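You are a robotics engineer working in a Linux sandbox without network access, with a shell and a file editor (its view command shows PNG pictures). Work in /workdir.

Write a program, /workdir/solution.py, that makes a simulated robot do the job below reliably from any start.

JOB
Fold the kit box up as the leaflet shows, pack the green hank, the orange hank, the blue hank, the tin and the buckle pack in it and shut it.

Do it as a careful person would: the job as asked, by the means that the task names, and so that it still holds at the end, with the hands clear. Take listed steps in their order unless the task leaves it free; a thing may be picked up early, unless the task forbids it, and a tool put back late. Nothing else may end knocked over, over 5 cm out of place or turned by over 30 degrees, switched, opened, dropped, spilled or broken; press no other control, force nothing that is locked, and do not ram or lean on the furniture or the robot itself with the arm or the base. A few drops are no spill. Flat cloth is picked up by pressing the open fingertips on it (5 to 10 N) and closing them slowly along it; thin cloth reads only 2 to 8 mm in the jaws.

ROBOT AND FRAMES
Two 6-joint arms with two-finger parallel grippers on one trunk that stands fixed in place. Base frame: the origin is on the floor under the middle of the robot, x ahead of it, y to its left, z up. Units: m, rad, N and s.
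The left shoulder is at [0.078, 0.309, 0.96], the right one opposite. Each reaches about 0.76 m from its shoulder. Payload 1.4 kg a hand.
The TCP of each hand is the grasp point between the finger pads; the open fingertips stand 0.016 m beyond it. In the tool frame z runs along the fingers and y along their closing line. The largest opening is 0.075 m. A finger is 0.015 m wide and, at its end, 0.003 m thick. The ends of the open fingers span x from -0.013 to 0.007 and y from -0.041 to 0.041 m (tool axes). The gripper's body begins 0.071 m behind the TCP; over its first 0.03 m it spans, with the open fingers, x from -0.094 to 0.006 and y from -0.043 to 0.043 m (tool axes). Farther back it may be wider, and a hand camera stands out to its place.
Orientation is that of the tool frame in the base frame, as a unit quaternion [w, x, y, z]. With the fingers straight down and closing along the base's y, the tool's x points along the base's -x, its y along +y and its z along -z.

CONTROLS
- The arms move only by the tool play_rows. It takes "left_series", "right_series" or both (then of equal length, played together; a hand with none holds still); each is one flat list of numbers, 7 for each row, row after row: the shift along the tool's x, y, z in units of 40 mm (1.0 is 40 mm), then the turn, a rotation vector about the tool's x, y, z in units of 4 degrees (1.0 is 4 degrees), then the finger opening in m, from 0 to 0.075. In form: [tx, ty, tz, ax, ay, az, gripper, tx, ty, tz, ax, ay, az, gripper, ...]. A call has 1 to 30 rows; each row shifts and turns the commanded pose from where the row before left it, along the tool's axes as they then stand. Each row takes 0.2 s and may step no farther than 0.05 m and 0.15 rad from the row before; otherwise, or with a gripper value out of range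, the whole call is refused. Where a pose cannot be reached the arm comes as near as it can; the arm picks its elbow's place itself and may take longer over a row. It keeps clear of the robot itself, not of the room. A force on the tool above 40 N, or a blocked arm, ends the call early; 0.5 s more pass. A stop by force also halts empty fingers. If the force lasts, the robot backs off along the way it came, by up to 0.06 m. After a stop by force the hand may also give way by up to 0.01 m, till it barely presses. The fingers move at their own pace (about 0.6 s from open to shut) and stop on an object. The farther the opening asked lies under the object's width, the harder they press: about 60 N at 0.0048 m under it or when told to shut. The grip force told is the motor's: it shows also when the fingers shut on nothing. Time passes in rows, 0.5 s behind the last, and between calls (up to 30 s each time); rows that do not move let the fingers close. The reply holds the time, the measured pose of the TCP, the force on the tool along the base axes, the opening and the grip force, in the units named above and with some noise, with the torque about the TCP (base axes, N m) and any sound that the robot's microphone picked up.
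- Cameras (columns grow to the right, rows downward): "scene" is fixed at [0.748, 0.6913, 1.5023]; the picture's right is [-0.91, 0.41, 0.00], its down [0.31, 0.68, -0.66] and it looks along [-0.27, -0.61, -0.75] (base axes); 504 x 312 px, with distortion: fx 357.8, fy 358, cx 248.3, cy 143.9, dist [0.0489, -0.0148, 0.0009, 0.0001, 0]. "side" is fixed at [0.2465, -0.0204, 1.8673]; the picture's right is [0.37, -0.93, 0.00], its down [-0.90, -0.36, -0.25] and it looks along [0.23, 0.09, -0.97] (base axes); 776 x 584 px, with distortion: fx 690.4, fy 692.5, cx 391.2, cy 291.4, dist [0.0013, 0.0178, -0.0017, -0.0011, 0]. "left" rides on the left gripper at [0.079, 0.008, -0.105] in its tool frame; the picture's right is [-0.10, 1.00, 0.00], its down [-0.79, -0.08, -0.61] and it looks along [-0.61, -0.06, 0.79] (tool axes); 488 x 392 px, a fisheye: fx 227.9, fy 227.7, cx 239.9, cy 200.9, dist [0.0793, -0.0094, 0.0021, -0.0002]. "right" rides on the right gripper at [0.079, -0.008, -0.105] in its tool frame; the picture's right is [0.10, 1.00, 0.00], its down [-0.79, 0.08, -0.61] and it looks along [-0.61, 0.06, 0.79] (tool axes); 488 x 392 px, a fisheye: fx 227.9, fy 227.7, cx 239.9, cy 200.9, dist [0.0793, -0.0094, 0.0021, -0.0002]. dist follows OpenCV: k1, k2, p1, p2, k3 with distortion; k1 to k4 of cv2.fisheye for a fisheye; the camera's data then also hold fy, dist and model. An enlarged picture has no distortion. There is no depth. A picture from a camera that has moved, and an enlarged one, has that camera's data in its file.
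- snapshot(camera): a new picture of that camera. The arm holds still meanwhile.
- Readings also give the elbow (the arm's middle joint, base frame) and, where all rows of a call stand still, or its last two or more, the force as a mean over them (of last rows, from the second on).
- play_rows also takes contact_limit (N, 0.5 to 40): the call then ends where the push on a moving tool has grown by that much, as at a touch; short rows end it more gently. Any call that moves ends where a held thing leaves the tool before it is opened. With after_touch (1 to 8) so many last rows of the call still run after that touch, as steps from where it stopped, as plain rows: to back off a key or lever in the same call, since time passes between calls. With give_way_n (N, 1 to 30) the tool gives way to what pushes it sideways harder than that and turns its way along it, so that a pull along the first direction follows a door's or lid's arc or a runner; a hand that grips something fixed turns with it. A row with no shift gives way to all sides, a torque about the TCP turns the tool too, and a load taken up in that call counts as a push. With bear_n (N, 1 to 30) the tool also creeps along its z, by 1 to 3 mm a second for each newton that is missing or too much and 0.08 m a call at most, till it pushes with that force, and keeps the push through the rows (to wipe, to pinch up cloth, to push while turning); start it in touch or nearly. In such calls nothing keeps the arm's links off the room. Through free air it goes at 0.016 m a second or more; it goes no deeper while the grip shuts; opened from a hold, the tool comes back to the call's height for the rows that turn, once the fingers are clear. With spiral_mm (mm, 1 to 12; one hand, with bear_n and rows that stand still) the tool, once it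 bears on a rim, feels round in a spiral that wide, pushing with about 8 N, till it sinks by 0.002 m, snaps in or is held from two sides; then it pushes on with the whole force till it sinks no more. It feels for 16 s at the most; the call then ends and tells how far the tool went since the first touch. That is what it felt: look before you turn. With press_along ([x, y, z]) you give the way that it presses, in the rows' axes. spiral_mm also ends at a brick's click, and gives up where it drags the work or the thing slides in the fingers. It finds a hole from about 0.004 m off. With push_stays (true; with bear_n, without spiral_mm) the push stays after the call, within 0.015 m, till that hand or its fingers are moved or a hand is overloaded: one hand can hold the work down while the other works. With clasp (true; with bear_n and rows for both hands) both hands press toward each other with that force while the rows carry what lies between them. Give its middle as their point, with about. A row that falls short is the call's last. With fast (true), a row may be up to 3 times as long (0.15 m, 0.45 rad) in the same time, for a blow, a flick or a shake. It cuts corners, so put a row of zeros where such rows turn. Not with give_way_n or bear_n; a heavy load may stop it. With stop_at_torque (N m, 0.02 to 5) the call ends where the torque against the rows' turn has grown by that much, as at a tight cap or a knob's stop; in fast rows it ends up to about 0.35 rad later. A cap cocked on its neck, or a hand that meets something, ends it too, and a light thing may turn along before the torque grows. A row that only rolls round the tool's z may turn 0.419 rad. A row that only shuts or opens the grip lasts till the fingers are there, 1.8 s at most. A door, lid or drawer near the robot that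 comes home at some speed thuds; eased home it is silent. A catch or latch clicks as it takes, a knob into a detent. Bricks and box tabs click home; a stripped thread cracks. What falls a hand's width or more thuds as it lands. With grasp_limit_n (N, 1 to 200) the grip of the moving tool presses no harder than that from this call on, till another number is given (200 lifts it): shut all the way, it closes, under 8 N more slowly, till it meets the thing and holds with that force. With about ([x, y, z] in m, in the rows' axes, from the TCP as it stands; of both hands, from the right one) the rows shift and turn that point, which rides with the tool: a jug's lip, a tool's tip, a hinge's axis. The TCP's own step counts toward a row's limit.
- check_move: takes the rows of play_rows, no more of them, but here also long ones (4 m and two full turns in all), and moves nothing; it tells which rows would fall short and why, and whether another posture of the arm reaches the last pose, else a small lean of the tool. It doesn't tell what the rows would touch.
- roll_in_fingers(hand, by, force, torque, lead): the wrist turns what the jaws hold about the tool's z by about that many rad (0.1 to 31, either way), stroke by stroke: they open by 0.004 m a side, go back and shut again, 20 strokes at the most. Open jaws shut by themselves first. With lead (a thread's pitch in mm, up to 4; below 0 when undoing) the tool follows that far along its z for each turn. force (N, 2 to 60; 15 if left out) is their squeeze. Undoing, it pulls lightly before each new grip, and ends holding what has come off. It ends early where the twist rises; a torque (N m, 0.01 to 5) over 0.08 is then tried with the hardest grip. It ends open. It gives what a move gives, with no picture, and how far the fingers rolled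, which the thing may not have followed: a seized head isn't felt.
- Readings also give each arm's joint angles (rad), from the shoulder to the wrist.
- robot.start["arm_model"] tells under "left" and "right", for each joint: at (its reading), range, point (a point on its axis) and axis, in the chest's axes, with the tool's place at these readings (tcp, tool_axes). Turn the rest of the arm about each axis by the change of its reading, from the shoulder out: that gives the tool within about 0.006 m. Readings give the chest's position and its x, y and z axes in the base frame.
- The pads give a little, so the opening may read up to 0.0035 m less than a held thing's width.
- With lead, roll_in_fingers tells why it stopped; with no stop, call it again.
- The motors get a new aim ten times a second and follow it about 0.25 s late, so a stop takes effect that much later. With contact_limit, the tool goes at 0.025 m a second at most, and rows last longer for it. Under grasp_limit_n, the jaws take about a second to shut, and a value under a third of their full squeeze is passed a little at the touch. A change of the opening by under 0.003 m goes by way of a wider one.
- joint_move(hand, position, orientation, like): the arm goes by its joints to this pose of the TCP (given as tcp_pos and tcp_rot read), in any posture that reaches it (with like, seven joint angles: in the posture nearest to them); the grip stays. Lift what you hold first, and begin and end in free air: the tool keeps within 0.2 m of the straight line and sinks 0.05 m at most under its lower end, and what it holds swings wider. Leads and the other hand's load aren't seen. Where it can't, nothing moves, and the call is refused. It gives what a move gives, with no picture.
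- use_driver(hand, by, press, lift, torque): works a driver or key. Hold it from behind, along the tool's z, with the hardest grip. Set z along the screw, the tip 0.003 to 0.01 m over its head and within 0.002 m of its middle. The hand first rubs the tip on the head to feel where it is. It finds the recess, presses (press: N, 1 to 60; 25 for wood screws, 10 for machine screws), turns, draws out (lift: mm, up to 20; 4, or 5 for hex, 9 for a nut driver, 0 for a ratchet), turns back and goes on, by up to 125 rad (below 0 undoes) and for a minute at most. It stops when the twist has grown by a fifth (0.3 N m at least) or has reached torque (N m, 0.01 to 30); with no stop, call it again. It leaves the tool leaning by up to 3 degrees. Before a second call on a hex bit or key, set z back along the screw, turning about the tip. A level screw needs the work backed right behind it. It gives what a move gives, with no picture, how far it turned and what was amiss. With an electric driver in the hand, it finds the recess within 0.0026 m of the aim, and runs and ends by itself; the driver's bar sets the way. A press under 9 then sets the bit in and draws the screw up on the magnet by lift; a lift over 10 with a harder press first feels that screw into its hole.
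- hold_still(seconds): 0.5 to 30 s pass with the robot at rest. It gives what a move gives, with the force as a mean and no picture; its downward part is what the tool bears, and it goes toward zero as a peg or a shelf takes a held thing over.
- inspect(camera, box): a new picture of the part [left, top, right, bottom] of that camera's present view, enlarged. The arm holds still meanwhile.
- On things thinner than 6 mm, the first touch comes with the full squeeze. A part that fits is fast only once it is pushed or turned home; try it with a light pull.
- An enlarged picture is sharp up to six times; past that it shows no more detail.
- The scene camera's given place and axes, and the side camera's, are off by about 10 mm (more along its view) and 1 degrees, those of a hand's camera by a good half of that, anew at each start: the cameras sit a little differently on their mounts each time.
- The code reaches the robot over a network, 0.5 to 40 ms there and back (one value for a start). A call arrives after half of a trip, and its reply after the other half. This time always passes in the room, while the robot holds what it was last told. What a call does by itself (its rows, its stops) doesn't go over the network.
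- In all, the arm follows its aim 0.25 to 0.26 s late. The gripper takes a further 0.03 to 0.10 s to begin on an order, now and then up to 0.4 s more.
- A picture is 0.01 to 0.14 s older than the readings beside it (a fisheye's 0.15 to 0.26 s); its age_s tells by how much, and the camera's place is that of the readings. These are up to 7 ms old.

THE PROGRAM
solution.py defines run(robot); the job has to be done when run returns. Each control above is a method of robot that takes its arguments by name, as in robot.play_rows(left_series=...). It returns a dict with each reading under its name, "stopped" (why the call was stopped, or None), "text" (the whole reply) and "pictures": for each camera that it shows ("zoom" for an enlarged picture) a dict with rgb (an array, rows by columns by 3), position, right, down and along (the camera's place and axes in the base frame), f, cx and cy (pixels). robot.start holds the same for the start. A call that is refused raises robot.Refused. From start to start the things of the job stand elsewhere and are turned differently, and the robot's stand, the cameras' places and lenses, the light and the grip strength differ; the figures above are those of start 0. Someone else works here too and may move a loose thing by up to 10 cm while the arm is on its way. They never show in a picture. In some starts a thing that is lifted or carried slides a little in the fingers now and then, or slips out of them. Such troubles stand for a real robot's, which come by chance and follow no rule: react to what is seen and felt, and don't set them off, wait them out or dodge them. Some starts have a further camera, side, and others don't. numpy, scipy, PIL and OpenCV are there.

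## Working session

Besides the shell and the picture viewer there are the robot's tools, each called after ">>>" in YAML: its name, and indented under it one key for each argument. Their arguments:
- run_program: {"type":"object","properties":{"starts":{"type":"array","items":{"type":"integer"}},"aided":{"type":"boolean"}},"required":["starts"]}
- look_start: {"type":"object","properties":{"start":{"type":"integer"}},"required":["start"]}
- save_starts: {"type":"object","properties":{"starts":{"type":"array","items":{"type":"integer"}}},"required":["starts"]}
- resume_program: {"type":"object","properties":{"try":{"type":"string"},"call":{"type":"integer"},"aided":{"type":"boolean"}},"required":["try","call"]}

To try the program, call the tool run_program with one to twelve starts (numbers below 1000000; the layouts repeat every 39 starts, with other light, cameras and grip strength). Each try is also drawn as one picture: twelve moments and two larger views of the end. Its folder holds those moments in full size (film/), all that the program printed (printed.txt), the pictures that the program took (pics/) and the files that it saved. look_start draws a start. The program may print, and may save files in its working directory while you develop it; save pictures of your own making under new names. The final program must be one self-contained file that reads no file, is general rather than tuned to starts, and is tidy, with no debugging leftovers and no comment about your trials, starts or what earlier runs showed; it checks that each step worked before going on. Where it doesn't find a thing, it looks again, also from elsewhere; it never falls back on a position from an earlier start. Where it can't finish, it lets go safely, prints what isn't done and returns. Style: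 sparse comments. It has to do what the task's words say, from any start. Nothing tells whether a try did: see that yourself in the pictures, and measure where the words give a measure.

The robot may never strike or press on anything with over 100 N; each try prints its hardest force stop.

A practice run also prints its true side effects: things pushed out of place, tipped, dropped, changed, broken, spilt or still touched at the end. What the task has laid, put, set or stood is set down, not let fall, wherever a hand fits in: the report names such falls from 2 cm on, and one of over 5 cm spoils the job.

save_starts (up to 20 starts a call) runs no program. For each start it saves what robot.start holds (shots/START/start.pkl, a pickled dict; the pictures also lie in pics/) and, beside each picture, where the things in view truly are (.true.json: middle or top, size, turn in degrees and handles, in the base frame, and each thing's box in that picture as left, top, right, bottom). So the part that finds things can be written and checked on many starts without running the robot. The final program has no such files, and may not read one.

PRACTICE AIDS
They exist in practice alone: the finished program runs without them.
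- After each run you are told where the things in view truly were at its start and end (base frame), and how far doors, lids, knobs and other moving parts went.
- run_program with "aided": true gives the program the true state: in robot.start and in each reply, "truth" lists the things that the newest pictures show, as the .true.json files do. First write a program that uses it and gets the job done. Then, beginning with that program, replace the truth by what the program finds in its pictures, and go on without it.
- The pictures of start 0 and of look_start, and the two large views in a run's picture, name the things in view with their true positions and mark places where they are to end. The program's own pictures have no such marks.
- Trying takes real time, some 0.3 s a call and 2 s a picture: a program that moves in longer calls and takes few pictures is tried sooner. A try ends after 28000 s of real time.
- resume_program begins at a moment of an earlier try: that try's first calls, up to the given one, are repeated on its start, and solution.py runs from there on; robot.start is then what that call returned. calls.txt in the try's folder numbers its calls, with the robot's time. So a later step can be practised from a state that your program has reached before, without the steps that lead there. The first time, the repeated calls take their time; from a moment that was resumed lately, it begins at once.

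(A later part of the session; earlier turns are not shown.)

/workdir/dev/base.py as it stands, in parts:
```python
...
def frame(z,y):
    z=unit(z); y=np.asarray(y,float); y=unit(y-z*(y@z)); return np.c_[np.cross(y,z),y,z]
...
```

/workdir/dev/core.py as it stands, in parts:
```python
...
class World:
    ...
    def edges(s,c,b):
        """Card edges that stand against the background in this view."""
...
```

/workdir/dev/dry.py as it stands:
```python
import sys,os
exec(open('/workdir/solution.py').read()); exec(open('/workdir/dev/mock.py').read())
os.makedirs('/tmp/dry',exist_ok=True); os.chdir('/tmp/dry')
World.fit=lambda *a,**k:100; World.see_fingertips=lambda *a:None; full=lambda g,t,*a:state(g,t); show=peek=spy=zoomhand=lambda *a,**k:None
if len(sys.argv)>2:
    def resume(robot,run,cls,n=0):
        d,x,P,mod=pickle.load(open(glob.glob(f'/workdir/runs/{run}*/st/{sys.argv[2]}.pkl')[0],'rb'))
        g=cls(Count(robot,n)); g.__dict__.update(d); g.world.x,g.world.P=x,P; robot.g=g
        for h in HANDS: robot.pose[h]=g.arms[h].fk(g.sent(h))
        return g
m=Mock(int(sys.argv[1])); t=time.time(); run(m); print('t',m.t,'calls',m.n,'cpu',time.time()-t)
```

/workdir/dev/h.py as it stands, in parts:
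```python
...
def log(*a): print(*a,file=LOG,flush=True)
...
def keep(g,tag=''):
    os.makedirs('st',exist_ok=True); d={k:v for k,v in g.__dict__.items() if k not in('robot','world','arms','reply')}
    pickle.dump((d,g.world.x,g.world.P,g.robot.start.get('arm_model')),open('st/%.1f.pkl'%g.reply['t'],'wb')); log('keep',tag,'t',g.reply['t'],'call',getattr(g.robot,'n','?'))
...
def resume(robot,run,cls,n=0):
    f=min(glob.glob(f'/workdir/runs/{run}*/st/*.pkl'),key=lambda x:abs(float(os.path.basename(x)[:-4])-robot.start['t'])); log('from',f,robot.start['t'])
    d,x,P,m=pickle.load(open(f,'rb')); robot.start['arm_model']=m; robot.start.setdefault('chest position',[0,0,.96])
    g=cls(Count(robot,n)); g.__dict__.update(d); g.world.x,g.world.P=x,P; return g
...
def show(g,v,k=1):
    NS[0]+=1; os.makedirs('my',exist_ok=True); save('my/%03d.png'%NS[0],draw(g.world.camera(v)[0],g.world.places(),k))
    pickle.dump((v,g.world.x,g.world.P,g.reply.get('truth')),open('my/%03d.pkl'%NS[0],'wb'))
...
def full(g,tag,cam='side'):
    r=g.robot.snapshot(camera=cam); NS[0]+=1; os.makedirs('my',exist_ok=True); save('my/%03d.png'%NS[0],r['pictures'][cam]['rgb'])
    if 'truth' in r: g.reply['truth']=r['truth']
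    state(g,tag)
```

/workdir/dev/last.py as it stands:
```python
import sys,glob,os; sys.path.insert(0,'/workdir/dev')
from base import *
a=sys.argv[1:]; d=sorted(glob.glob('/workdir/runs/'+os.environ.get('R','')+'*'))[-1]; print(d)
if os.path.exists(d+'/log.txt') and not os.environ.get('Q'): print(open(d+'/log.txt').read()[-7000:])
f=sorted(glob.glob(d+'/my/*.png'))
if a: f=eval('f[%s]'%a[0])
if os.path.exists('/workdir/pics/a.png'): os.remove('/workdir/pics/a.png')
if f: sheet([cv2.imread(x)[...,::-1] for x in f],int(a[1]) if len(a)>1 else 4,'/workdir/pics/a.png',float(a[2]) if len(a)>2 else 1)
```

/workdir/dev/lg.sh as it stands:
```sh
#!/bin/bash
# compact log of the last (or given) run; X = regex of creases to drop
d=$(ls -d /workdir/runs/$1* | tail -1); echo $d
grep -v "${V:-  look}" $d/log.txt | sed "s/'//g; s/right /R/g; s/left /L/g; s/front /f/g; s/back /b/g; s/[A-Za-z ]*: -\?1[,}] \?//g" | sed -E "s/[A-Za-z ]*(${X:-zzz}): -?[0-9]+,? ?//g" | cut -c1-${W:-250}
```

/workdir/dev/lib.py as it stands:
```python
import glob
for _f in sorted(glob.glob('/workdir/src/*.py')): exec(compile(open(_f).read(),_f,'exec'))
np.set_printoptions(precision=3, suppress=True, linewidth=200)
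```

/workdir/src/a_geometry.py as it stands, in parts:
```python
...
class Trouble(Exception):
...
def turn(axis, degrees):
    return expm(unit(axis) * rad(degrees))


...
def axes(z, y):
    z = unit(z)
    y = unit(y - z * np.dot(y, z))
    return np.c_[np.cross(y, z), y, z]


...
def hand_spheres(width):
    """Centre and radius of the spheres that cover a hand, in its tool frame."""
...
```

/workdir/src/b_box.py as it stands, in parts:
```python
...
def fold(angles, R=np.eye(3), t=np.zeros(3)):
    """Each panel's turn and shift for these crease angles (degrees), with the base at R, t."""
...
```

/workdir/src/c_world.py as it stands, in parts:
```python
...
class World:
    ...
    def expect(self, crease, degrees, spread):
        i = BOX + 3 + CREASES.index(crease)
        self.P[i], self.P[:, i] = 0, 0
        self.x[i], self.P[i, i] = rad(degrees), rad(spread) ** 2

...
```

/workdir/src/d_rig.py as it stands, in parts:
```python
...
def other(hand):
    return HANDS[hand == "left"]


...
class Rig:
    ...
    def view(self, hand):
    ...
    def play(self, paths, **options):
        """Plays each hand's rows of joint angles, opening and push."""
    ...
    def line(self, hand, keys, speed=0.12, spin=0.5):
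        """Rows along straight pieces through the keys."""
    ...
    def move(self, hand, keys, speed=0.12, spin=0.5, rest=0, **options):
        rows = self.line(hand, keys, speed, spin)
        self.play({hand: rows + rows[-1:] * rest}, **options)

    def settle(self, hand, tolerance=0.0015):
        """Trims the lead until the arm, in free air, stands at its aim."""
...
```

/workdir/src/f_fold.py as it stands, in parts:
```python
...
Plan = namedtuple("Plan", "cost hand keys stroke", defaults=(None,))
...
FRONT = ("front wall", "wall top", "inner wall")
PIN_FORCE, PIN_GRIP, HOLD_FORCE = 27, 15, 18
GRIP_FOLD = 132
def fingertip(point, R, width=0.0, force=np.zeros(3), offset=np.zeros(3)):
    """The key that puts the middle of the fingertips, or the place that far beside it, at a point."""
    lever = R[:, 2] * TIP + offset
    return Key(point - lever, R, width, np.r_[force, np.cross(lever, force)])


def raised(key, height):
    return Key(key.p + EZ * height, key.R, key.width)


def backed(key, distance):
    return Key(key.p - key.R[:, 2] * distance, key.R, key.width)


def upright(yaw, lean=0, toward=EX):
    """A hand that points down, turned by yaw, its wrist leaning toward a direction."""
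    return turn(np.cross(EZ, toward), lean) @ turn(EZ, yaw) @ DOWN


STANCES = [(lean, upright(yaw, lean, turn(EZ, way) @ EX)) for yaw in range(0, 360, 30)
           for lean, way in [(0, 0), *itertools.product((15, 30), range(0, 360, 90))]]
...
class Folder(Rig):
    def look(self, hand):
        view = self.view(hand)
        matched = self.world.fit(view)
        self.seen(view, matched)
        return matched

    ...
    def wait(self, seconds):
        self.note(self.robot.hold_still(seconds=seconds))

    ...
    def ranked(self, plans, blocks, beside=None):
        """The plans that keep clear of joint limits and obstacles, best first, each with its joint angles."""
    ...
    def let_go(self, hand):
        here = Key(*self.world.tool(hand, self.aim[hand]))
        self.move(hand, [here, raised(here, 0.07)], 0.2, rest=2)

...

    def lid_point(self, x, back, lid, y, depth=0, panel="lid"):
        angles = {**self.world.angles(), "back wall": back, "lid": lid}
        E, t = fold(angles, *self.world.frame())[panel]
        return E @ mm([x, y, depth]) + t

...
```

>>> resume_program:
  try: "067_start10"
  call: 372
  aided: true

```text
start 10: the program ran to its end; ended at 712 s after 30 calls; force stops 0; side effects: kit lid is still touched; picture: runs/068_start10/film.png
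truly, at the start (base frame, m): kit box middle [0.41, -0.068, 0.741], turned 4.0 degrees; green hank middle [0.61, -0.254, 0.75], turned 169.0 degrees; kit box inside top [0.41, -0.066, 0.743], turned 4.0 degrees; orange hank middle [0.394, -0.451, 0.75], turned 175.0 degrees; blue hank middle [0.473, 0.386, 0.75], turned 14.0 degrees; tin middle [0.353, -0.39, 0.749], turned 160.0 degrees; buckle pack middle [0.289, 0.377, 0.749], turned -29.0 degrees; cord end fuser plug middle [0.28, 0.553, 0.83], turned 180.0 degrees; kit box left front ear middle [0.29, -0.185, 0.741], turned to -0.0 degrees (shut 90.0, open 0.0); kit box inner wall middle [0.422, -0.235, 0.741], turned to -0.0 degrees (shut 90.0, open 0.0); kit box wall top middle [0.42, -0.206, 0.741], turned to -0.0 degrees (shut 90.0, open 0.0); top right parts cabinet drawer middle [0.495, 0.665, 0.904], slid to 0.0 (shut 0.0, open 0.125); kit box front wall middle [0.418, -0.176, 0.741], turned to -0.0 degrees (shut 90.0, open 0.0); middle right parts cabinet drawer middle [0.495, 0.665, 0.84], slid to 0.0 (shut 0.0, open 0.125); kit box left side middle [0.282, -0.078, 0.741], turned to 0.0 degrees (shut 90.0, open 0.0); cord end fuser cord middle [0.279, 0.641, 0.76]
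truly, at the end (base frame, m): kit box middle [0.429, -0.088, 0.741], turned 13.0 degrees; green hank middle [0.61, -0.254, 0.75], turned 169.0 degrees; kit box inside top [0.429, -0.087, 0.743], turned 13.0 degrees; orange hank middle [0.394, -0.451, 0.75], turned 175.0 degrees; blue hank middle [0.473, 0.386, 0.75], turned 14.0 degrees; tin middle [0.353, -0.39, 0.749], turned 160.0 degrees; buckle pack middle [0.289, 0.377, 0.749], turned -29.0 degrees; kit box wall top middle [0.446, -0.165, 0.795], turned to 87.0 degrees (shut 90.0, open 0.0); kit box lid flap middle [0.435, -0.114, 0.887], turned to 96.3 degrees (shut 90.0, open 0.0); kit box front wall middle [0.447, -0.168, 0.768], turned to 89.5 degrees (shut 90.0, open 0.0); kit box inner wall middle [0.445, -0.161, 0.769], turned to 92.2 degrees (shut 90.0, open 0.0); kit box left front ear middle [0.375, -0.181, 0.768], turned to 89.6 degrees (shut 90.0, open 0.0); kit box lid middle [0.42, -0.049, 0.849], turned to 56.4 degrees (shut 90.0, open 0.0); kit box left lid wing middle [0.329, -0.086, 0.837], turned to 89.2 degrees (shut 90.0, open 0.0); kit box left side middle [0.33, -0.11, 0.768], turned to 89.9 degrees (shut 90.0, open 0.0); kit box right lid wing middle [0.517, -0.045, 0.837], turned to 95.7 degrees (shut 90.0, open 0.0)
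truly, parts that move: kit box left front ear turns from 90 (shut) to 0 (open) degrees: -0 at the start, -0 to 90.9 on the way, 89.6 at the end; kit box inner wall turns from 90 (shut) to 0 (open) degrees: -0 at the start, -0 to 92.2 on the way, 92.2 at the end; kit box wall top turns from 90 (shut) to 0 (open) degrees: -0 at the start, -0 to 87.3 on the way, 87 at the end; top right parts cabinet drawer slides from 0 (shut) to 125 (open) mm: 0 at the start, 0 to 0 on the way, 0 at the end; kit box front wall turns from 90 (shut) to 0 (open) degrees: -0 at the start, -0 to 90.5 on the way, 89.5 at the end; middle right parts cabinet drawer slides from 0 (shut) to 125 (open) mm: 0 at the start, 0 to 0 on the way, 0 at the end; kit box left side turns from 90 (shut) to 0 (open) degrees: 0 at the start, 0 to 89.9 on the way, 89.9 at the end; kit box left lid wing turns from 90 (shut) to 0 (open) degrees: 89.2 at the start, 89.2 to 89.2 on the way, 89.2 at the end
```

```bash
cd /workdir; X='ear|side|wall top|inner wall|fwall' W=300 V=zzz dev/lg.sh; Q=1 python3 dev/last.py '1::2' 5 0.8
```

```text
/workdir/runs/068_start10
from /workdir/runs/067_start10/st/691.4.pkl 691.5
693 off L tip -48 9 97 | miss 3 1 3 | F -1 1 3 | w 0.0 g 40 R tip -5 -83 67 | miss 5 -1 3 | F 1 1 -2 | w 0.1 g 24 {lid flap: 96, lid: 60,Llid wing: 89,} [(0.421, -0.06, 3.0, 0)]
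694 157 L tip -49 10 85 | miss 4 -1 5 | F 1 0 4 | w 0.0 g 42 R tip -5 -83 67 | miss 5 -1 3 | F 1 -0 -2 | w 0.1 g 24 {lid flap: 96,lid: 68,Llid wing: 89,} [(0.421, -0.059, 3.0, 0)]
696 in L tip -49 10 85 | miss 4 -1 5 | F -0 0 3 | w 0.0 g 40 R tip -2 -60 77 | miss 2 -2 1 | F -0 -3 -2 | w 0.1 g 24 {lid flap: 114,lid: 68,Llid wing: 89,} [(0.421, -0.059, 3.0, 0)]
keep  t 696.0 call 381
697 170 L tip -49 11 74 | miss 4 -7 -1 | F -2 6 4 | w 0.0 g 40 R tip -2 -61 76 | miss 2 -1 2 | F -2 -3 -1 | w 0.1 g 24 {lid flap: 117,lid: 77,Llid wing: 89,} [(0.421, -0.058, 4.0, 0)]
699 out L tip -49 9 70 | miss 4 -6 3 | F 0 3 4 | w 0.0 g 41 R tip -4 -131 67 | miss 4 1 3 | F 0 1 1 | w 0.1 g 24 {lid: 80, Llid wing: 89,lid flap: 96,bwall: 90} [(0.421, -0.058, 4.0, 0)]
keep  t 699.0 call 387
705 pressed L tip -51 5 49 | miss 6 -18 10 | F 2 0 14 | w 0.0 g 40 R tip -5 -131 67 | miss 5 1 3 | F -0 1 1 | w 0.1 g 24 {lid: 92, Llid wing: 89,lid flap: 97,} [(0.421, -0.06, 4.0, 0)]
keep  t 704.7 call 390
706 up 5 L tip -49 -8 58 | miss 4 -5 6 | F 2 -2 -1 | w 0.0 g 41 R tip -5 -131 67 | miss 5 1 3 | F 0 -1 1 | w 0.1 g 24 {lid: 89,Llid wing: 89,lid flap: 96,} [(0.422, -0.069, 6.0, 0)]
708 up 20 L tip -47 -10 74 | miss 2 -4 5 | F -1 0 -2 | w 0.0 g 41 R tip -5 -131 67 | miss 5 1 3 | F -1 0 1 | w 0.1 g 24 {lid: 81,lid flap: 96, Llid wing: 89,} [(0.422, -0.07, 6.0, 0)]
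710 up 50 L tip -46 -11 106 | miss 1 -2 3 | F -0 1 -3 | w 0.0 g 41 R tip -5 -131 66 | miss 5 1 4 | F 0 0 1 | w 0.1 g 24 {lid: 66,Llid wing: 89,lid flap: 96,} [(0.423, -0.075, 8.0, 0)]
712 up 100 L tip -28 -32 157 | miss -18 18 2 | F -9 10 -5 | w 0.0 g 41 R tip -5 -132 66 | miss 5 2 4 | F -1 1 1 | w 0.1 g 24 {lid flap: 96,lid: 56, Llid wing: 89,Rlid wing: 96} [(0.429, -0.088, 13.0, 0)]
/workdir/runs/068_start10
```

View /workdir/pics/a.png

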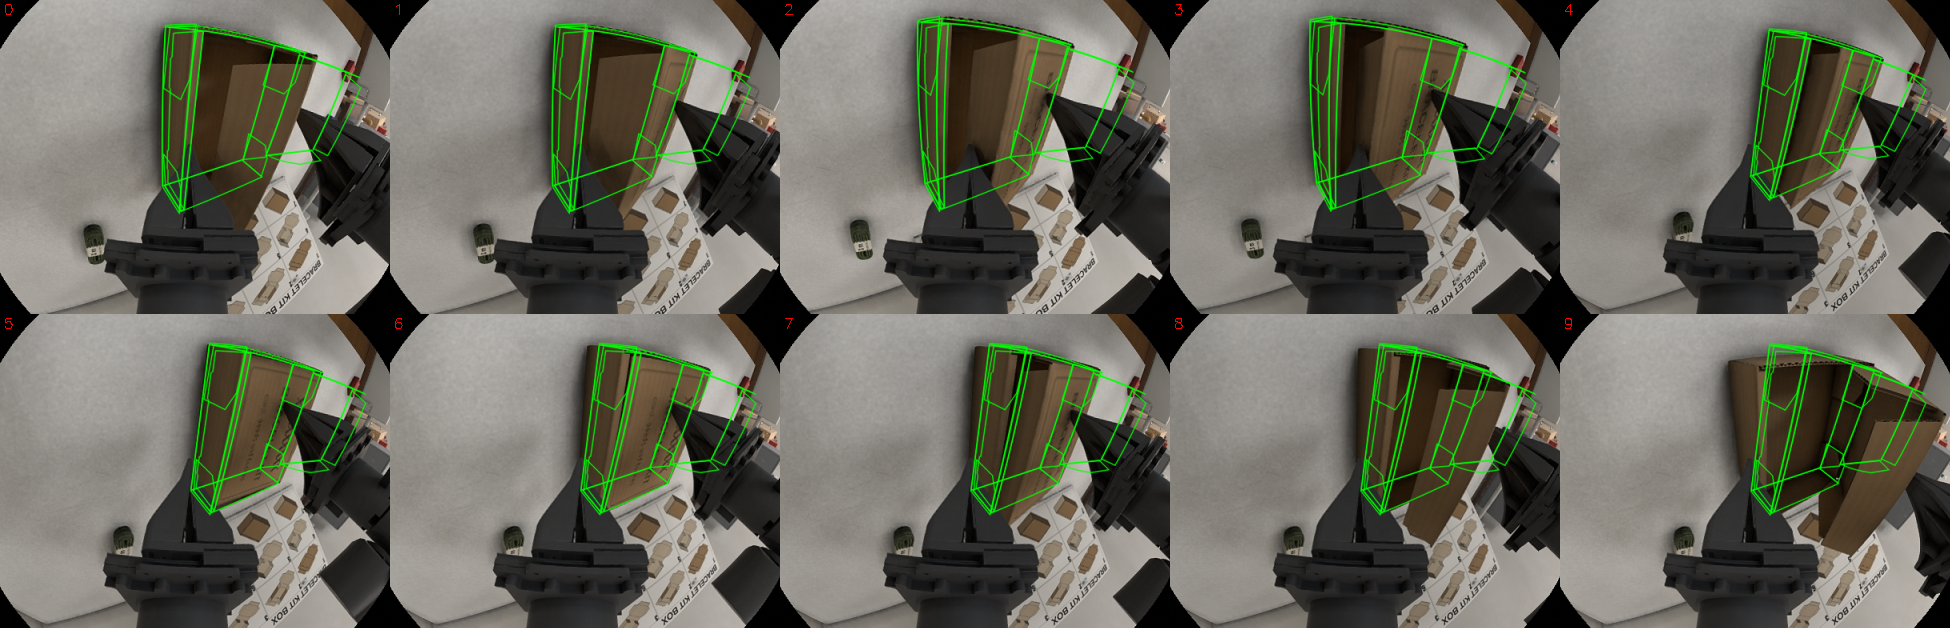

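```bash
cd /workdir; cat > solution.py <<'EOF'
exec(open('/workdir/dev/h.py').read())
def run(robot):
    g=resume(robot,'060',Dev,345)
    try:
        o,h='right','left'; w=g.world
        w.expect('wall top',87,1); w.expect('inner wall',92,1); w.expect('front wall',90,1)
        B=w.frame()[0]
        R=axes(-EZ,np.array([-.5,.866,0]))
        def uk(y,z,f=(0,0)): return fingertip(g.at(0,y,z),R,0.,B@[0,*f])
        g.go({h:uk(245,130)}); g.move(h,[uk(250,80),uk(283,42,(3,-3)),uk(305,30,(3,-3)),uk(318,18,(2,-4))],.06,rest=12); full(g,'unbent','scene')
        g.move(h,[uk(300,40),uk(285,60),uk(280,140)],.1,rest=2); full(g,'rest','scene')
        w.expect('flap',60,15); w.expect('back wall',12,4); g.look(h); keep(g)
    except Trouble as e: log(e)
EOF
python3 dev/dry.py 10 665.9 | cut -c1-150
```

```text
8 unbent L tip 0 318 18 | miss -0 0 0 | F 0 0 0 | w 0.0 g 0 R tip -1 -22 3 | miss -0 -0 -0 | F 0 0 0 | w 75.0 g 0 
11 rest L tip -0 280 140 | miss 0 0 0 | F 0 0 0 | w 0.0 g 0 R tip -1 -22 3 | miss -0 -0 -0 | F 0 0 0 | w 75.0 g 0 
  look 0 left 100.00 {'front wall': 90, 'wall top': 87, 'inner wall': 92, 'back wall': 12, 'lid': -1, 'flap': 60, 'left side': 90, 'left front ear': 8
keep  t 10.700000000000001 call 349
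t 10.700000000000001 calls 3 cpu 0.0676264762878418
```

>>> resume_program:
  try: "060_start10"
  call: 345
  aided: true

```text
start 10: the program ran to its end; ended at 677 s after 6 calls; force stops 0; side effects: kit is still touched; picture: runs/069_start10/film.png
truly, at the start (base frame, m): kit box middle [0.41, -0.068, 0.741], turned 4.0 degrees; green hank middle [0.61, -0.254, 0.75], turned 169.0 degrees; kit box inside top [0.41, -0.066, 0.743], turned 4.0 degrees; orange hank middle [0.394, -0.451, 0.75], turned 175.0 degrees; blue hank middle [0.473, 0.386, 0.75], turned 14.0 degrees; tin middle [0.353, -0.39, 0.749], turned 160.0 degrees; buckle pack middle [0.289, 0.377, 0.749], turned -29.0 degrees; cord end fuser plug middle [0.28, 0.553, 0.83], turned 180.0 degrees; kit box left front ear middle [0.29, -0.185, 0.741], turned to -0.0 degrees (shut 90.0, open 0.0); kit box inner wall middle [0.422, -0.235, 0.741], turned to -0.0 degrees (shut 90.0, open 0.0); kit box wall top middle [0.42, -0.206, 0.741], turned to -0.0 degrees (shut 90.0, open 0.0); top right parts cabinet drawer middle [0.495, 0.665, 0.904], slid to 0.0 (shut 0.0, open 0.125); kit box front wall middle [0.418, -0.176, 0.741], turned to -0.0 degrees (shut 90.0, open 0.0); middle right parts cabinet drawer middle [0.495, 0.665, 0.84], slid to 0.0 (shut 0.0, open 0.125); kit box left side middle [0.282, -0.078, 0.741], turned to 0.0 degrees (shut 90.0, open 0.0); cord end fuser cord middle [0.279, 0.641, 0.76]
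truly, at the end (base frame, m): kit box middle [0.421, -0.06, 0.741], turned 3.0 degrees; green hank middle [0.61, -0.254, 0.75], turned 169.0 degrees; kit box inside top [0.421, -0.058, 0.743], turned 3.0 degrees; orange hank middle [0.394, -0.451, 0.75], turned 175.0 degrees; blue hank middle [0.473, 0.386, 0.75], turned 14.0 degrees; tin middle [0.353, -0.39, 0.749], turned 160.0 degrees; buckle pack middle [0.289, 0.377, 0.749], turned -29.0 degrees; kit box inner wall middle [0.426, -0.135, 0.769], turned to 91.9 degrees (shut 90.0, open 0.0); kit box front wall middle [0.426, -0.142, 0.768], turned to 89.5 degrees (shut 90.0, open 0.0); kit box wall top middle [0.426, -0.139, 0.795], turned to 87.3 degrees (shut 90.0, open 0.0); kit box right front ear middle [0.497, -0.134, 0.767], turned to 89.6 degrees (shut 90.0, open 0.0); kit box left side middle [0.32, -0.066, 0.768], turned to 89.1 degrees (shut 90.0, open 0.0); kit box right side middle [0.522, -0.054, 0.768], turned to 91.3 degrees (shut 90.0, open 0.0); kit box lid flap middle [0.404, 0.242, 0.773], turned to 43.1 degrees (shut 90.0, open 0.0); kit box left back ear middle [0.344, 0.01, 0.768], turned to 98.1 degrees (shut 90.0, open 0.0); kit box right back ear middle [0.489, 0.018, 0.767], turned to 98.2 degrees (shut 90.0, open 0.0)
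truly, parts that move: kit box left front ear turns from 90 (shut) to 0 (open) degrees: -0 at the start, -0 to 89.6 on the way, 89.6 at the end; kit box inner wall turns from 90 (shut) to 0 (open) degrees: -0 at the start, -0 to 91.9 on the way, 91.9 at the end; kit box wall top turns from 90 (shut) to 0 (open) degrees: -0 at the start, -0 to 87.3 on the way, 87.3 at the end; top right parts cabinet drawer slides from 0 (shut) to 125 (open) mm: 0 at the start, 0 to 0 on the way, 0 at the end; kit box front wall turns from 90 (shut) to 0 (open) degrees: -0 at the start, -0 to 89.5 on the way, 89.5 at the end; middle right parts cabinet drawer slides from 0 (shut) to 125 (open) mm: 0 at the start, 0 to 0 on the way, 0 at the end; kit box left side turns from 90 (shut) to 0 (open) degrees: 0 at the start, 0 to 89.1 on the way, 89.1 at the end; kit box left lid wing turns from 90 (shut) to 0 (open) degrees: 89.2 at the start, 89.2 to 89.2 on the way, 89.2 at the end
```

```bash
cd /workdir; X='ear|side|wall top|inner wall|fwall' W=300 V=zzz dev/lg.sh
```

```text
/workdir/runs/069_start10
from /workdir/runs/060_start10/st/665.9.pkl 666.0
674 unbent L tip -9 327 11 | miss 9 -9 7 | F 0 -2 2 | w 0.2 g 41 R tip -6 -24 2 | miss 5 2 1 | F 1 1 21 | w 0.0 g 24 {lid flap: 15,lid: -5,} [(0.421, -0.06, 3.0, 0)]
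677 rest L tip -1 281 138 | miss 1 -1 2 | F 0 1 -3 | w 0.2 g 41 R tip -6 -24 2 | miss 5 2 1 | F -1 -1 22 | w 0.0 g 24 {lid flap: 43,} [(0.421, -0.06, 3.0, 0)]
  look 3 L0.98 {bwall: 6, lid: -2, flap: 44,Lwing: 89,Rwing: 96} [408.914 -52.41    4.369]
keep  t 676.9 call 351
```

```bash
cd /workdir; python3 - <<'EOF'
s=open('src/f_fold.py').read()
i=s.index('    def lid_point(')
s=s[:i]+'''    def lid_point(self, x, back, lid, y, depth=0, panel="lid", **angles):
        E, t = fold({**self.world.angles(), "back wall": back, "lid": lid, **angles}, *self.world.frame())[panel]
        return E @ mm([x, y, depth]) + t

    def raise_keys(self, s, flip, lean):
        """The hand pinches a wing and draws the lid up by it, keeping it taut."""
        R, wing = self.world.frame()[0], "left wing" if s < 0 else "right wing"

        def key(back, width, pull=0.0):
            tool = R @ turn(EX, lean + back / 2) @ axes(-EZ, flip * EX)
            return fingertip(self.lid_point(s * 113, back, 0, 228, 1.5, wing), tool, width,
                             R @ turn(EX, back) @ [0, pull, pull / 2])

        first, last = key(self.world.angles()["back wall"], 0.045), key(30, 0.04)
        keys = [key(back, 0.0, pull) for back, pull in ((15, 4), (30, 4), (45, 4), (60, 3), (45, 0), (30, 0))]
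        return [backed(first, 0.05), first, first._replace(width=0.0), *keys, last, backed(last, 0.05)]

    def push_keys(self, x, R):
        """The shut fingers push the lid over from behind, and then go to back the box."""
        angles, B = self.world.angles(), self.world.frame()[0]
        start = angles["back wall"] + angles["lid"]

        def key(total, gap=0.0, force=3.0):
            back = min(total - angles["lid"], 90)
            edge = self.lid_point(x, back, total - back, 288)
            tip = self.lid_point(x, back, total - back, 333, 0, "flap")
            lap = np.interp(total, (30, 60), (0.02, 0.045)) + (tip - edge)[2] * np.interp(total, (30, 60), (0, 0))
            beside = edge + R[:, 2] * min(lap, edge[2] - TABLE - 0.02) + B[:, 1] * (0.015 + gap)
            beside += B[:, 1] * max(0, (tip - edge) @ B[:, 1])
            over = self.lid_point(x, back, total - back, np.interp(total, (110, 150), (240, 208)), -3)
            share = np.clip((total - 80) / 30, 0, 1)
            return fingertip(beside * (1 - share) + over * share, R, 0.0, B @ turn(EX, total) @ EZ * force)

        first = key(start, 0.015, 0)
        keys = [raised(first, 0.06), first, *(key(total) for total in (start, *range(45, 121, 15), 138, 152))]
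        return keys + [fingertip(self.at(x, y, z), R) for y, z in ((25, 112), (108, 85), (105, 36), (93, 34))]

    def tuck_keys(self, x, R):
        """The shut fingers hold the tray by its front wall; then they fold the flap in and press the lid home."""
        B, rest = self.world.frame()[0], min(self.world.angles()["flap"], 70)

        def on_flap(total, flap, gap=0):
            force = B @ turn(EX, total + flap) @ EZ * max(0, flap - rest) / 9
            return fingertip(self.lid_point(x, 90, total - 90, 317, -3 - gap, "flap", flap=flap), R, 0.0, force)

        def at(y, z, force=(0, 0)):
            return fingertip(self.at(x, y, z), R, 0.0, B @ [0, *force])

        keys = [at(-78, 57, (6, -18)), at(-80, 62), at(-135, 110), on_flap(152, rest, 22), on_flap(153, rest + 12)]
        keys += [on_flap(total, flap) for total, flap in ((155, 85), (157, 98), (160, 107), (168, 107))]
        return keys + [at(-90, 80), at(-80, 108), at(-48, 100), at(-48, 57, (0, -4)), at(-48, 57, (0, -14))]

    def lid_plans(self):
        """One hand's way to hold the tray and tuck the flap, and the other's to raise the lid and to push it over."""
        B, blocks, found = self.world.frame()[0], self.blocks(*LID), []
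        tucks = [Plan(abs(lean - 33) / 30 + abs(x) / 100 + abs(way) / 80 + abs(np.sin(rad(yaw))), hand,
                      partial(self.tuck_keys, x, B @ upright(yaw, lean, turn(EZ, way) @ -EY)))
                 for hand in HANDS for x in (0, -30, 30) for lean in (25, 33, 42) for way in (0, -30, 30)
                 for yaw in (0, -30, 30, 150, 180, 210)]
        for tuck, Q in itertools.islice(self.ranked(tucks, blocks), 12):
            hand, x = other(tuck.hand), tuck.keys.args[0]
            raises = [Plan(abs(lean + 10) / 30, hand, partial(self.raise_keys, s, flip, lean))
                      for s in (-1, 1) for flip in (1, -1) for lean in (5, -10, -25)]
            pushes = [Plan(lean / 25 + abs(shift) / 50, hand, partial(self.push_keys, x + shift, R))
                      for lean, R in STANCES for shift in (0, -25, 25)]
            ways = [next(self.ranked(raises, blocks, Q[:, :1]), None)]
            ways += [next(self.ranked(pushes, blocks, Q[:, [0] * 10 + [4, 4, 4, 8, 12]]), None)] if ways[0] else []
            if all(ways):
                found.append((tuck, ways[0][0], ways[1][0]))
                if len(found) == 2:
                    break
        if not found:
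            raise Trouble("no way to reach the lid with both hands")
        return min(found, key=lambda plans: sum(plan.cost for plan in plans))

    def press(self, plan):
        """Lands a hand softly on the first key of its plan."""
        pressed = plan.keys()[0]
        self.move(plan.hand, [raised(pressed, 0.008)], 0.15, rest=1)
        self.settle(plan.hand)
        self.move(plan.hand, [raised(pressed, 0), pressed])

    def shut_lid(self):
        tuck, lift, push = self.lid_plans()
        front, rear = tuck.hand, push.hand
        log("lid", front, tuck.cost, tuck.keys.args, lift.keys.args, push.cost, push.keys.args)
        self.go({front: raised(tuck.keys()[0], 0.06), rear: lift.keys()[0]})
        self.look(rear)
        self.look(front)
        self.press(tuck)
        self.trace("hold", None)
        if self.world.angles()["back wall"] < 12:
            keys = lift.keys()
            self.move(rear, keys[1:3], rest=4, grasp_limit_n=40)
            self.move(rear, keys[3:7], 0.1, rest=2)
            self.trace("up", None)
            self.move(rear, keys[7:], 0.15, rest=2)
            self.world.expect("back wall", 17, 8)
            self.look(rear)
        self.go({rear: push.keys()[0]})
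        ours, theirs = push.keys(), tuck.keys()
        self.move(rear, ours[1:-5], 0.1)
        self.trace("pushed", None)
        self.move(front, theirs[1:3], 0.15)
        self.trace("free", None)
        self.move(rear, ours[-5:-4], 0.08)
        self.trace("lower", None)
        self.move(front, theirs[3:5], 0.08)
        self.trace("taken", None)
        self.move(rear, ours[-4:], 0.12)
        self.trace("backed", None)
        for key in theirs[5:9]:
            backing = fingertip(ours[-1].p + ours[-1].R[:, 2] * TIP, ours[-1].R, 0.0, -key.push[:3] * [1, 1, 0])
            self.play({front: self.line(front, [key], 0.04), rear: self.line(rear, [backing])})
            self.trace("tuck", None)
        self.play({front: self.line(front, theirs[9:12]), rear: self.line(rear, ours[-1:])})
        self.trace("tucked", None)
        self.move(front, theirs[12:], 0.05, rest=15)
        self.trace("pressed", None)
        self.let_go(front)
        self.move(rear, [ours[-2], ours[-3]])
        self.trace("done", None)
'''
s=s.replace('PIN_FORCE, PIN_GRIP','LID = ("back wall", "lid", "flap", "left wing", "right wing")\nPIN_FORCE, PIN_GRIP',1)
open('src/f_fold.py','w').write(s)
EOF
cat > solution.py <<'EOF'
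exec(open('/workdir/dev/h.py').read())
class D(Dev):
    def trace(s,tag,h,*a):
        full(s,tag,'scene'); show(s,s.view('right')); keep(s)
def run(robot):
    g=resume(robot,'069',D,351)
    try:
        g.let_go('right'); g.shut_lid(); g.wait(20); g.trace('later',None)
    except Trouble as e: log(e)
EOF
python3 dev/dry.py 10 676.9 | grep -v '^keep\|look'| cut -c1-150
```

```text
lid right 0.0 (0, array([[-0.997, -0.064, -0.041],
       [-0.076,  0.836,  0.543],
       [ 0.   ,  0.545, -0.839]])) (-1, 1, -10) 0.0 (0, array([[-0.5  , -0.866,  0.   ],
       [-0.866,  0.5  ,  0.   ],
       [ 0.   ,  0.   , -1.   ]]))
8 hold L tip -97 231 83 | miss -0 0 0 | F 0 0 0 | w 45.0 g 0 R tip 0 -78 57 | miss 0 -0 -0 | F 0 0 0 | w 0.0 g 0 
12 up L tip -97 141 136 | miss 0 0 0 | F 0 0 0 | w 0.0 g 0 R tip 0 -78 57 | miss 0 -0 -0 | F 0 0 0 | w 0.0 g 0 
23 pushed L tip -0 23 113 | miss 0 -0 -0 | F 0 0 0 | w 0.0 g 0 R tip 0 -78 57 | miss 0 -0 -0 | F 0 0 0 | w 0.0 g 0 
25 free L tip -0 23 113 | miss 0 -0 -0 | F 0 0 0 | w 0.0 g 0 R tip -0 -135 110 | miss 0 0 -0 | F 0 0 0 | w 0.0 g 0 
26 lower L tip -0 19 93 | miss 0 -0 0 | F 0 0 0 | w 0.0 g 0 R tip -0 -135 110 | miss 0 0 -0 | F 0 0 0 | w 0.0 g 0 
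28 taken L tip -0 19 93 | miss 0 -0 0 | F 0 0 0 | w 0.0 g 0 R tip 0 -83 114 | miss 0 0 0 | F 0 0 0 | w 0.0 g 0 
30 backed L tip -0 93 34 | miss 0 -0 -0 | F 0 0 0 | w 0.0 g 0 R tip 0 -83 114 | miss 0 0 0 | F 0 0 0 | w 0.0 g 0 
31 tuck L tip -0 93 34 | miss 0 -0 -0 | F 0 0 0 | w 0.0 g 0 R tip 0 -76 96 | miss 0 -0 -0 | F 0 0 0 | w 0.0 g 0 
32 tuck L tip -0 93 34 | miss 0 -0 -0 | F 0 0 0 | w 0.0 g 0 R tip 0 -71 87 | miss -0 0 0 | F 0 0 0 | w 0.0 g 0 
33 tuck L tip -0 93 34 | miss 0 -0 -0 | F 0 0 0 | w 0.0 g 0 R tip 0 -68 78 | miss -0 0 -0 | F 0 0 0 | w 0.0 g 0 
34 tuck L tip -0 93 34 | miss 0 -0 -0 | F 0 0 0 | w 0.0 g 0 R tip 0 -70 57 | miss 0 -0 0 | F 0 0 0 | w 0.0 g 0 
36 tucked L tip -0 93 34 | miss 0 -0 -0 | F 0 0 0 | w 0.0 g 0 R tip -0 -48 100 | miss -0 0 -0 | F 0 0 0 | w 0.0 g 0 
40 pressed L tip -0 93 34 | miss 0 -0 -0 | F 0 0 0 | w 0.0 g 0 R tip 0 -48 57 | miss -0 0 -0 | F 0 0 0 | w 0.0 g 0 
44 done L tip -0 108 85 | miss -0 0 -0 | F 0 0 0 | w 0.0 g 0 R tip -0 -48 127 | miss -0 -0 -0 | F 0 0 0 | w 0.0 g 0 
64 later L tip -0 108 85 | miss -0 0 -0 | F 0 0 0 | w 0.0 g 0 R tip -0 -48 127 | miss -0 -0 -0 | F 0 0 0 | w 0.0 g 0 
t 63.7 calls 21 cpu 1.7345681190490723
```

```bash
cd /workdir; python3 - <<'EOF'
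s=open('src/f_fold.py').read()
a=s.index('            edge = self.lid_point(x, back, total - back, 288)\n'); b=s.index('            over = self.lid_point(x, back, total - back, np.interp(total, (110, 150)')
s=s[:a]+'''            edge, tip = (self.lid_point(x, back, total - back, y, 0, "flap") for y in (288, 333))
            beside = abreast(edge + R[:, 2] * min(0.04, edge[2] - TABLE - 0.02), R, [edge, tip], B[:, 1]) + B[:, 1] * gap
'''+s[b:]
s=s.replace('''STANCES = [''','''def abreast(point, R, edges, out):
    """Shifts the shut fingers' tip along a level direction until the hand just touches one of these edges."""
    spheres = hand_spheres(0.0)
    d = (point + (spheres[:, :3] - EZ * TIP) @ R.T)[:, None] - np.array(edges)
    half = (spheres[:, 3:] - 0.002) ** 2 - d[..., 2] ** 2
    return point + out * np.where(half > 0, np.sqrt(abs(half)) - d @ out, -0.01).max()


STANCES = [''',1)
s=s.replace('''        return keys + [fingertip(self.at(x, y, z), R) for y, z in ((25, 112), (108, 85), (105, 36), (93, 34))]''','''        backing = abreast(self.at(x, 83, 36), R, [self.at(x, 83, 56)], B[:, 1])
        way = self.at(x, 25, 112), backing + B @ mm([0, 14, 50]), backing + B @ mm([0, 12, 0]), backing
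        return keys + [fingertip(point, R) for point in way]''')
s=s.replace('(160, 107), (168, 107)','(159, 110), (165, 110)')
open('src/f_fold.py','w').write(s)
EOF
python3 dev/dry.py 10 676.9 | grep -v '^keep\|look'| cut -c1-150 | tail -12
```

```text
26 lower L tip -0 19 93 | miss -0 -0 0 | F 0 0 0 | w 0.0 g 0 R tip -0 -135 110 | miss 0 0 -0 | F 0 0 0 | w 0.0 g 0 
28 taken L tip -0 19 93 | miss -0 -0 0 | F 0 0 0 | w 0.0 g 0 R tip 0 -83 114 | miss 0 0 0 | F 0 0 0 | w 0.0 g 0 
30 backed L tip -0 88 36 | miss -0 0 0 | F 0 0 0 | w 0.0 g 0 R tip 0 -83 114 | miss 0 0 0 | F 0 0 0 | w 0.0 g 0 
31 tuck L tip -0 88 36 | miss -0 0 0 | F 0 0 0 | w 0.0 g 0 R tip 0 -76 96 | miss 0 -0 -0 | F 0 0 0 | w 0.0 g 0 
32 tuck L tip -0 88 36 | miss -0 0 0 | F 0 0 0 | w 0.0 g 0 R tip 0 -71 87 | miss -0 0 0 | F 0 0 0 | w 0.0 g 0 
33 tuck L tip -0 88 36 | miss -0 0 0 | F 0 0 0 | w 0.0 g 0 R tip -0 -66 80 | miss 0 0 0 | F 0 0 0 | w 0.0 g 0 
34 tuck L tip -0 88 36 | miss -0 0 0 | F 0 0 0 | w 0.0 g 0 R tip 0 -68 64 | miss 0 -0 0 | F 0 0 0 | w 0.0 g 0 
35 tucked L tip -0 88 36 | miss -0 0 0 | F 0 0 0 | w 0.0 g 0 R tip -0 -48 100 | miss -0 -0 -0 | F 0 0 0 | w 0.0 g 0 
40 pressed L tip -0 88 36 | miss -0 0 0 | F 0 0 0 | w 0.0 g 0 R tip 0 -48 57 | miss -0 -0 -0 | F 0 0 0 | w 0.0 g 0 
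44 done L tip -0 102 86 | miss 0 -0 0 | F 0 0 0 | w 0.0 g 0 R tip -0 -48 127 | miss -0 0 -0 | F 0 0 0 | w 0.0 g 0 
64 later L tip -0 102 86 | miss 0 -0 0 | F 0 0 0 | w 0.0 g 0 R tip -0 -48 127 | miss -0 0 -0 | F 0 0 0 | w 0.0 g 0 
t 63.50000000000001 calls 21 cpu 1.6105661392211914
```

>>> resume_program:
  try: "069_start10"
  call: 351
  aided: true

```text
start 10: the program ran to its end; ended at 748 s after 57 calls; force stops 0; side effects: none; picture: runs/070_start10/film.png
truly, at the start (base frame, m): kit box middle [0.41, -0.068, 0.741], turned 4.0 degrees; green hank middle [0.61, -0.254, 0.75], turned 169.0 degrees; kit box inside top [0.41, -0.066, 0.743], turned 4.0 degrees; orange hank middle [0.394, -0.451, 0.75], turned 175.0 degrees; blue hank middle [0.473, 0.386, 0.75], turned 14.0 degrees; tin middle [0.353, -0.39, 0.749], turned 160.0 degrees; buckle pack middle [0.289, 0.377, 0.749], turned -29.0 degrees; cord end fuser plug middle [0.28, 0.553, 0.83], turned 180.0 degrees; kit box left front ear middle [0.29, -0.185, 0.741], turned to -0.0 degrees (shut 90.0, open 0.0); kit box inner wall middle [0.422, -0.235, 0.741], turned to -0.0 degrees (shut 90.0, open 0.0); kit box wall top middle [0.42, -0.206, 0.741], turned to -0.0 degrees (shut 90.0, open 0.0); top right parts cabinet drawer middle [0.495, 0.665, 0.904], slid to 0.0 (shut 0.0, open 0.125); kit box front wall middle [0.418, -0.176, 0.741], turned to -0.0 degrees (shut 90.0, open 0.0); middle right parts cabinet drawer middle [0.495, 0.665, 0.84], slid to 0.0 (shut 0.0, open 0.125); kit box left side middle [0.282, -0.078, 0.741], turned to 0.0 degrees (shut 90.0, open 0.0); cord end fuser cord middle [0.279, 0.641, 0.76]
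truly, at the end (base frame, m): kit box middle [0.418, -0.05, 0.741], turned 3.0 degrees; green hank middle [0.61, -0.254, 0.75], turned 169.0 degrees; kit box inside top [0.418, -0.049, 0.743], turned 3.0 degrees; orange hank middle [0.394, -0.451, 0.75], turned 175.0 degrees; blue hank middle [0.473, 0.386, 0.75], turned 14.0 degrees; tin middle [0.353, -0.39, 0.749], turned 160.0 degrees; buckle pack middle [0.289, 0.377, 0.749], turned -29.0 degrees; kit box wall top middle [0.423, -0.129, 0.795], turned to 86.9 degrees (shut 90.0, open 0.0); kit box back wall middle [0.412, 0.057, 0.745], turned to 6.7 degrees (shut 90.0, open 0.0); kit box right back ear middle [0.485, 0.028, 0.767], turned to 98.1 degrees (shut 90.0, open 0.0); kit box left back ear middle [0.341, 0.019, 0.768], turned to 98.0 degrees (shut 90.0, open 0.0); kit box inner wall middle [0.423, -0.125, 0.769], turned to 92.3 degrees (shut 90.0, open 0.0); kit box front wall middle [0.423, -0.132, 0.768], turned to 89.5 degrees (shut 90.0, open 0.0); kit box left front ear middle [0.35, -0.133, 0.768], turned to 89.6 degrees (shut 90.0, open 0.0); kit box lid middle [0.405, 0.16, 0.753], turned to -2.9 degrees (shut 90.0, open 0.0); kit box right side middle [0.519, -0.044, 0.768], turned to 91.3 degrees (shut 90.0, open 0.0)
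truly, parts that move: kit box left front ear turns from 90 (shut) to 0 (open) degrees: -0 at the start, -0 to 90.9 on the way, 89.6 at the end; kit box inner wall turns from 90 (shut) to 0 (open) degrees: -0 at the start, -0 to 92.3 on the way, 92.3 at the end; kit box wall top turns from 90 (shut) to 0 (open) degrees: -0 at the start, -0 to 87.3 on the way, 86.9 at the end; top right parts cabinet drawer slides from 0 (shut) to 125 (open) mm: 0 at the start, 0 to 0 on the way, 0 at the end; kit box front wall turns from 90 (shut) to 0 (open) degrees: -0 at the start, -0 to 90.5 on the way, 89.5 at the end; middle right parts cabinet drawer slides from 0 (shut) to 125 (open) mm: 0 at the start, 0 to 0 on the way, 0 at the end; kit box left side turns from 90 (shut) to 0 (open) degrees: 0 at the start, 0 to 89.1 on the way, 89.1 at the end; kit box left lid wing turns from 90 (shut) to 0 (open) degrees: 89.2 at the start, 89.2 to 90.4 on the way, 89.2 at the end
```

```bash
cd /workdir; X='ear|side|wall top|inner wall|fwall|wing' W=300 V='^keep' dev/lg.sh; Q=1 python3 dev/last.py '3::2' 5 0.8
```

```text
/workdir/runs/070_start10
from /workdir/runs/069_start10/st/676.9.pkl 676.9
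lid R0.0 (0, array([[-0.997, -0.064, -0.041],
       [-0.076,  0.836,  0.543],
       [ 0.   ,  0.545, -0.839]])) (-1, 1, -10) 0.0 (0, array([[-0.5  , -0.866,  0.   ],
       [-0.866,  0.5  ,  0.   ],
       [ 0.   ,  0.   , -1.   ]]))
  look 1 L1.01 {bwall: 7, lid: -3, flap: 44,} [408.727 -52.449   4.355]
  look 2 R0.89 {bwall: 7, lid: -3, flap: 44,} [408.957 -52.481   4.377]
688 hold L tip -99 232 85 | miss 2 -0 -2 | F 3 -2 0 | w 45.5 g 0 R tip -1 -76 53 | miss 1 -2 4 | F -2 -6 20 | w 0.1 g 24 {lid: -3, lid flap: 43,} [(0.421, -0.06, 3.0, 0)]
694 up L tip -101 177 157 | miss 3 -36 -20 | F -2 8 -1 | w 2.0 g 51 R tip -2 -79 52 | miss 2 1 5 | F 1 -7 19 | w 0.1 g 24 {lid: -10, lid flap: 44,} [(0.419, -0.053, 4.0, 15)]
  look 7 L0.48 {bwall: 17, lid: -3, flap: 44,} [408.957 -52.481   4.377]
706 pushed L tip -5 13 108 | miss 5 10 5 | F -0 1 2 | w 0.1 g 0 R tip -2 -66 53 | miss 2 -12 4 | F 1 -2 17 | w 0.1 g 24 {bwall: 6} [(0.419, -0.05, 4.0, 0)]
708 free L tip -5 13 108 | miss 5 10 5 | F -1 2 1 | w 0.1 g 0 R tip -3 -134 111 | miss 3 -1 -1 | F -1 2 -3 | w 0.1 g 24 {bwall: 7} [(0.418, -0.05, 3.0, 0)]
709 lower L tip -7 15 85 | miss 7 4 8 | F 2 -1 1 | w 0.1 g 0 R tip -2 -134 111 | miss 2 -1 -1 | F -1 1 -2 | w 0.1 g 24 {bwall: 7} [(0.418, -0.05, 3.0, 0)]
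711 taken L tip -7 16 84 | miss 7 3 9 | F -5 6 0 | w 0.1 g 0 R tip -2 -82 112 | miss 2 -1 2 | F 0 -1 2 | w 0.1 g 24 {bwall: 7} [(0.418, -0.05, 3.0, 0)]
713 backed L tip -4 88 33 | miss 4 0 3 | F -5 5 1 | w 0.1 g 0 R tip -3 -82 112 | miss 3 -1 1 | F 0 -2 1 | w 0.1 g 24 {bwall: 7,} [(0.418, -0.05, 3.0, 0)]
714 tuck L tip 1 67 39 | miss -1 21 -3 | F -2 2 -0 | w 0.1 g 0 R tip -6 -66 93 | miss 6 -9 3 | F 1 -2 1 | w 0.1 g 24 {bwall: 7,} [(0.418, -0.05, 3.0, 0)]
716 tuck L tip 3 54 42 | miss -3 34 -6 | F -2 2 -0 | w 0.1 g 0 R tip -7 -53 90 | miss 7 -19 -2 | F 0 -1 2 | w 0.1 g 24 {bwall: 7,} [(0.418, -0.05, 3.0, 0)]
716 tuck L tip 5 45 46 | miss -5 43 -10 | F -2 3 -1 | w 0.1 g 0 R tip -7 -39 90 | miss 7 -27 -10 | F 4 -0 1 | w 0.1 g 24 {bwall: 7,} [(0.418, -0.05, 3.0, 0)]
717 tuck L tip 5 45 46 | miss -5 43 -10 | F -2 3 -1 | w 0.1 g 0 R tip -5 -41 78 | miss 5 -27 -13 | F -2 0 2 | w 0.1 g 24 {bwall: 7,} [(0.418, -0.05, 3.0, 0)]
719 tucked L tip -3 83 35 | miss 2 5 1 | F 1 -1 0 | w 0.1 g 0 R tip -2 -48 100 | miss 2 0 -0 | F 3 -1 2 | w 0.1 g 24 {bwall: 7,} [(0.418, -0.05, 3.0, 0)]
724 pressed L tip -3 83 35 | miss 3 5 1 | F 0 -1 1 | w 0.1 g 0 R tip -7 -54 44 | miss 7 6 13 | F 1 -1 12 | w 0.1 g 25 {bwall: 7,} [(0.418, -0.05, 3.0, 0)]
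728 done L tip -2 103 85 | miss 2 -2 1 | F 1 -1 -3 | w 0.1 g 0 R tip -3 -50 126 | miss 3 2 1 | F -1 -1 -2 | w 0.1 g 24 {bwall: 7,lid: -3,} [(0.418, -0.05, 3.0, 0)]
748 later L tip -1 103 87 | miss 1 -1 -1 | F -0 -1 -2 | w 0.1 g 0 R tip -2 -49 128 | miss 2 1 -1 | F 1 -0 -1 | w 0.1 g 24 {bwall: 7,lid: -3,} [(0.418, -0.05, 3.0, 0)]
/workdir/runs/070_start10
```

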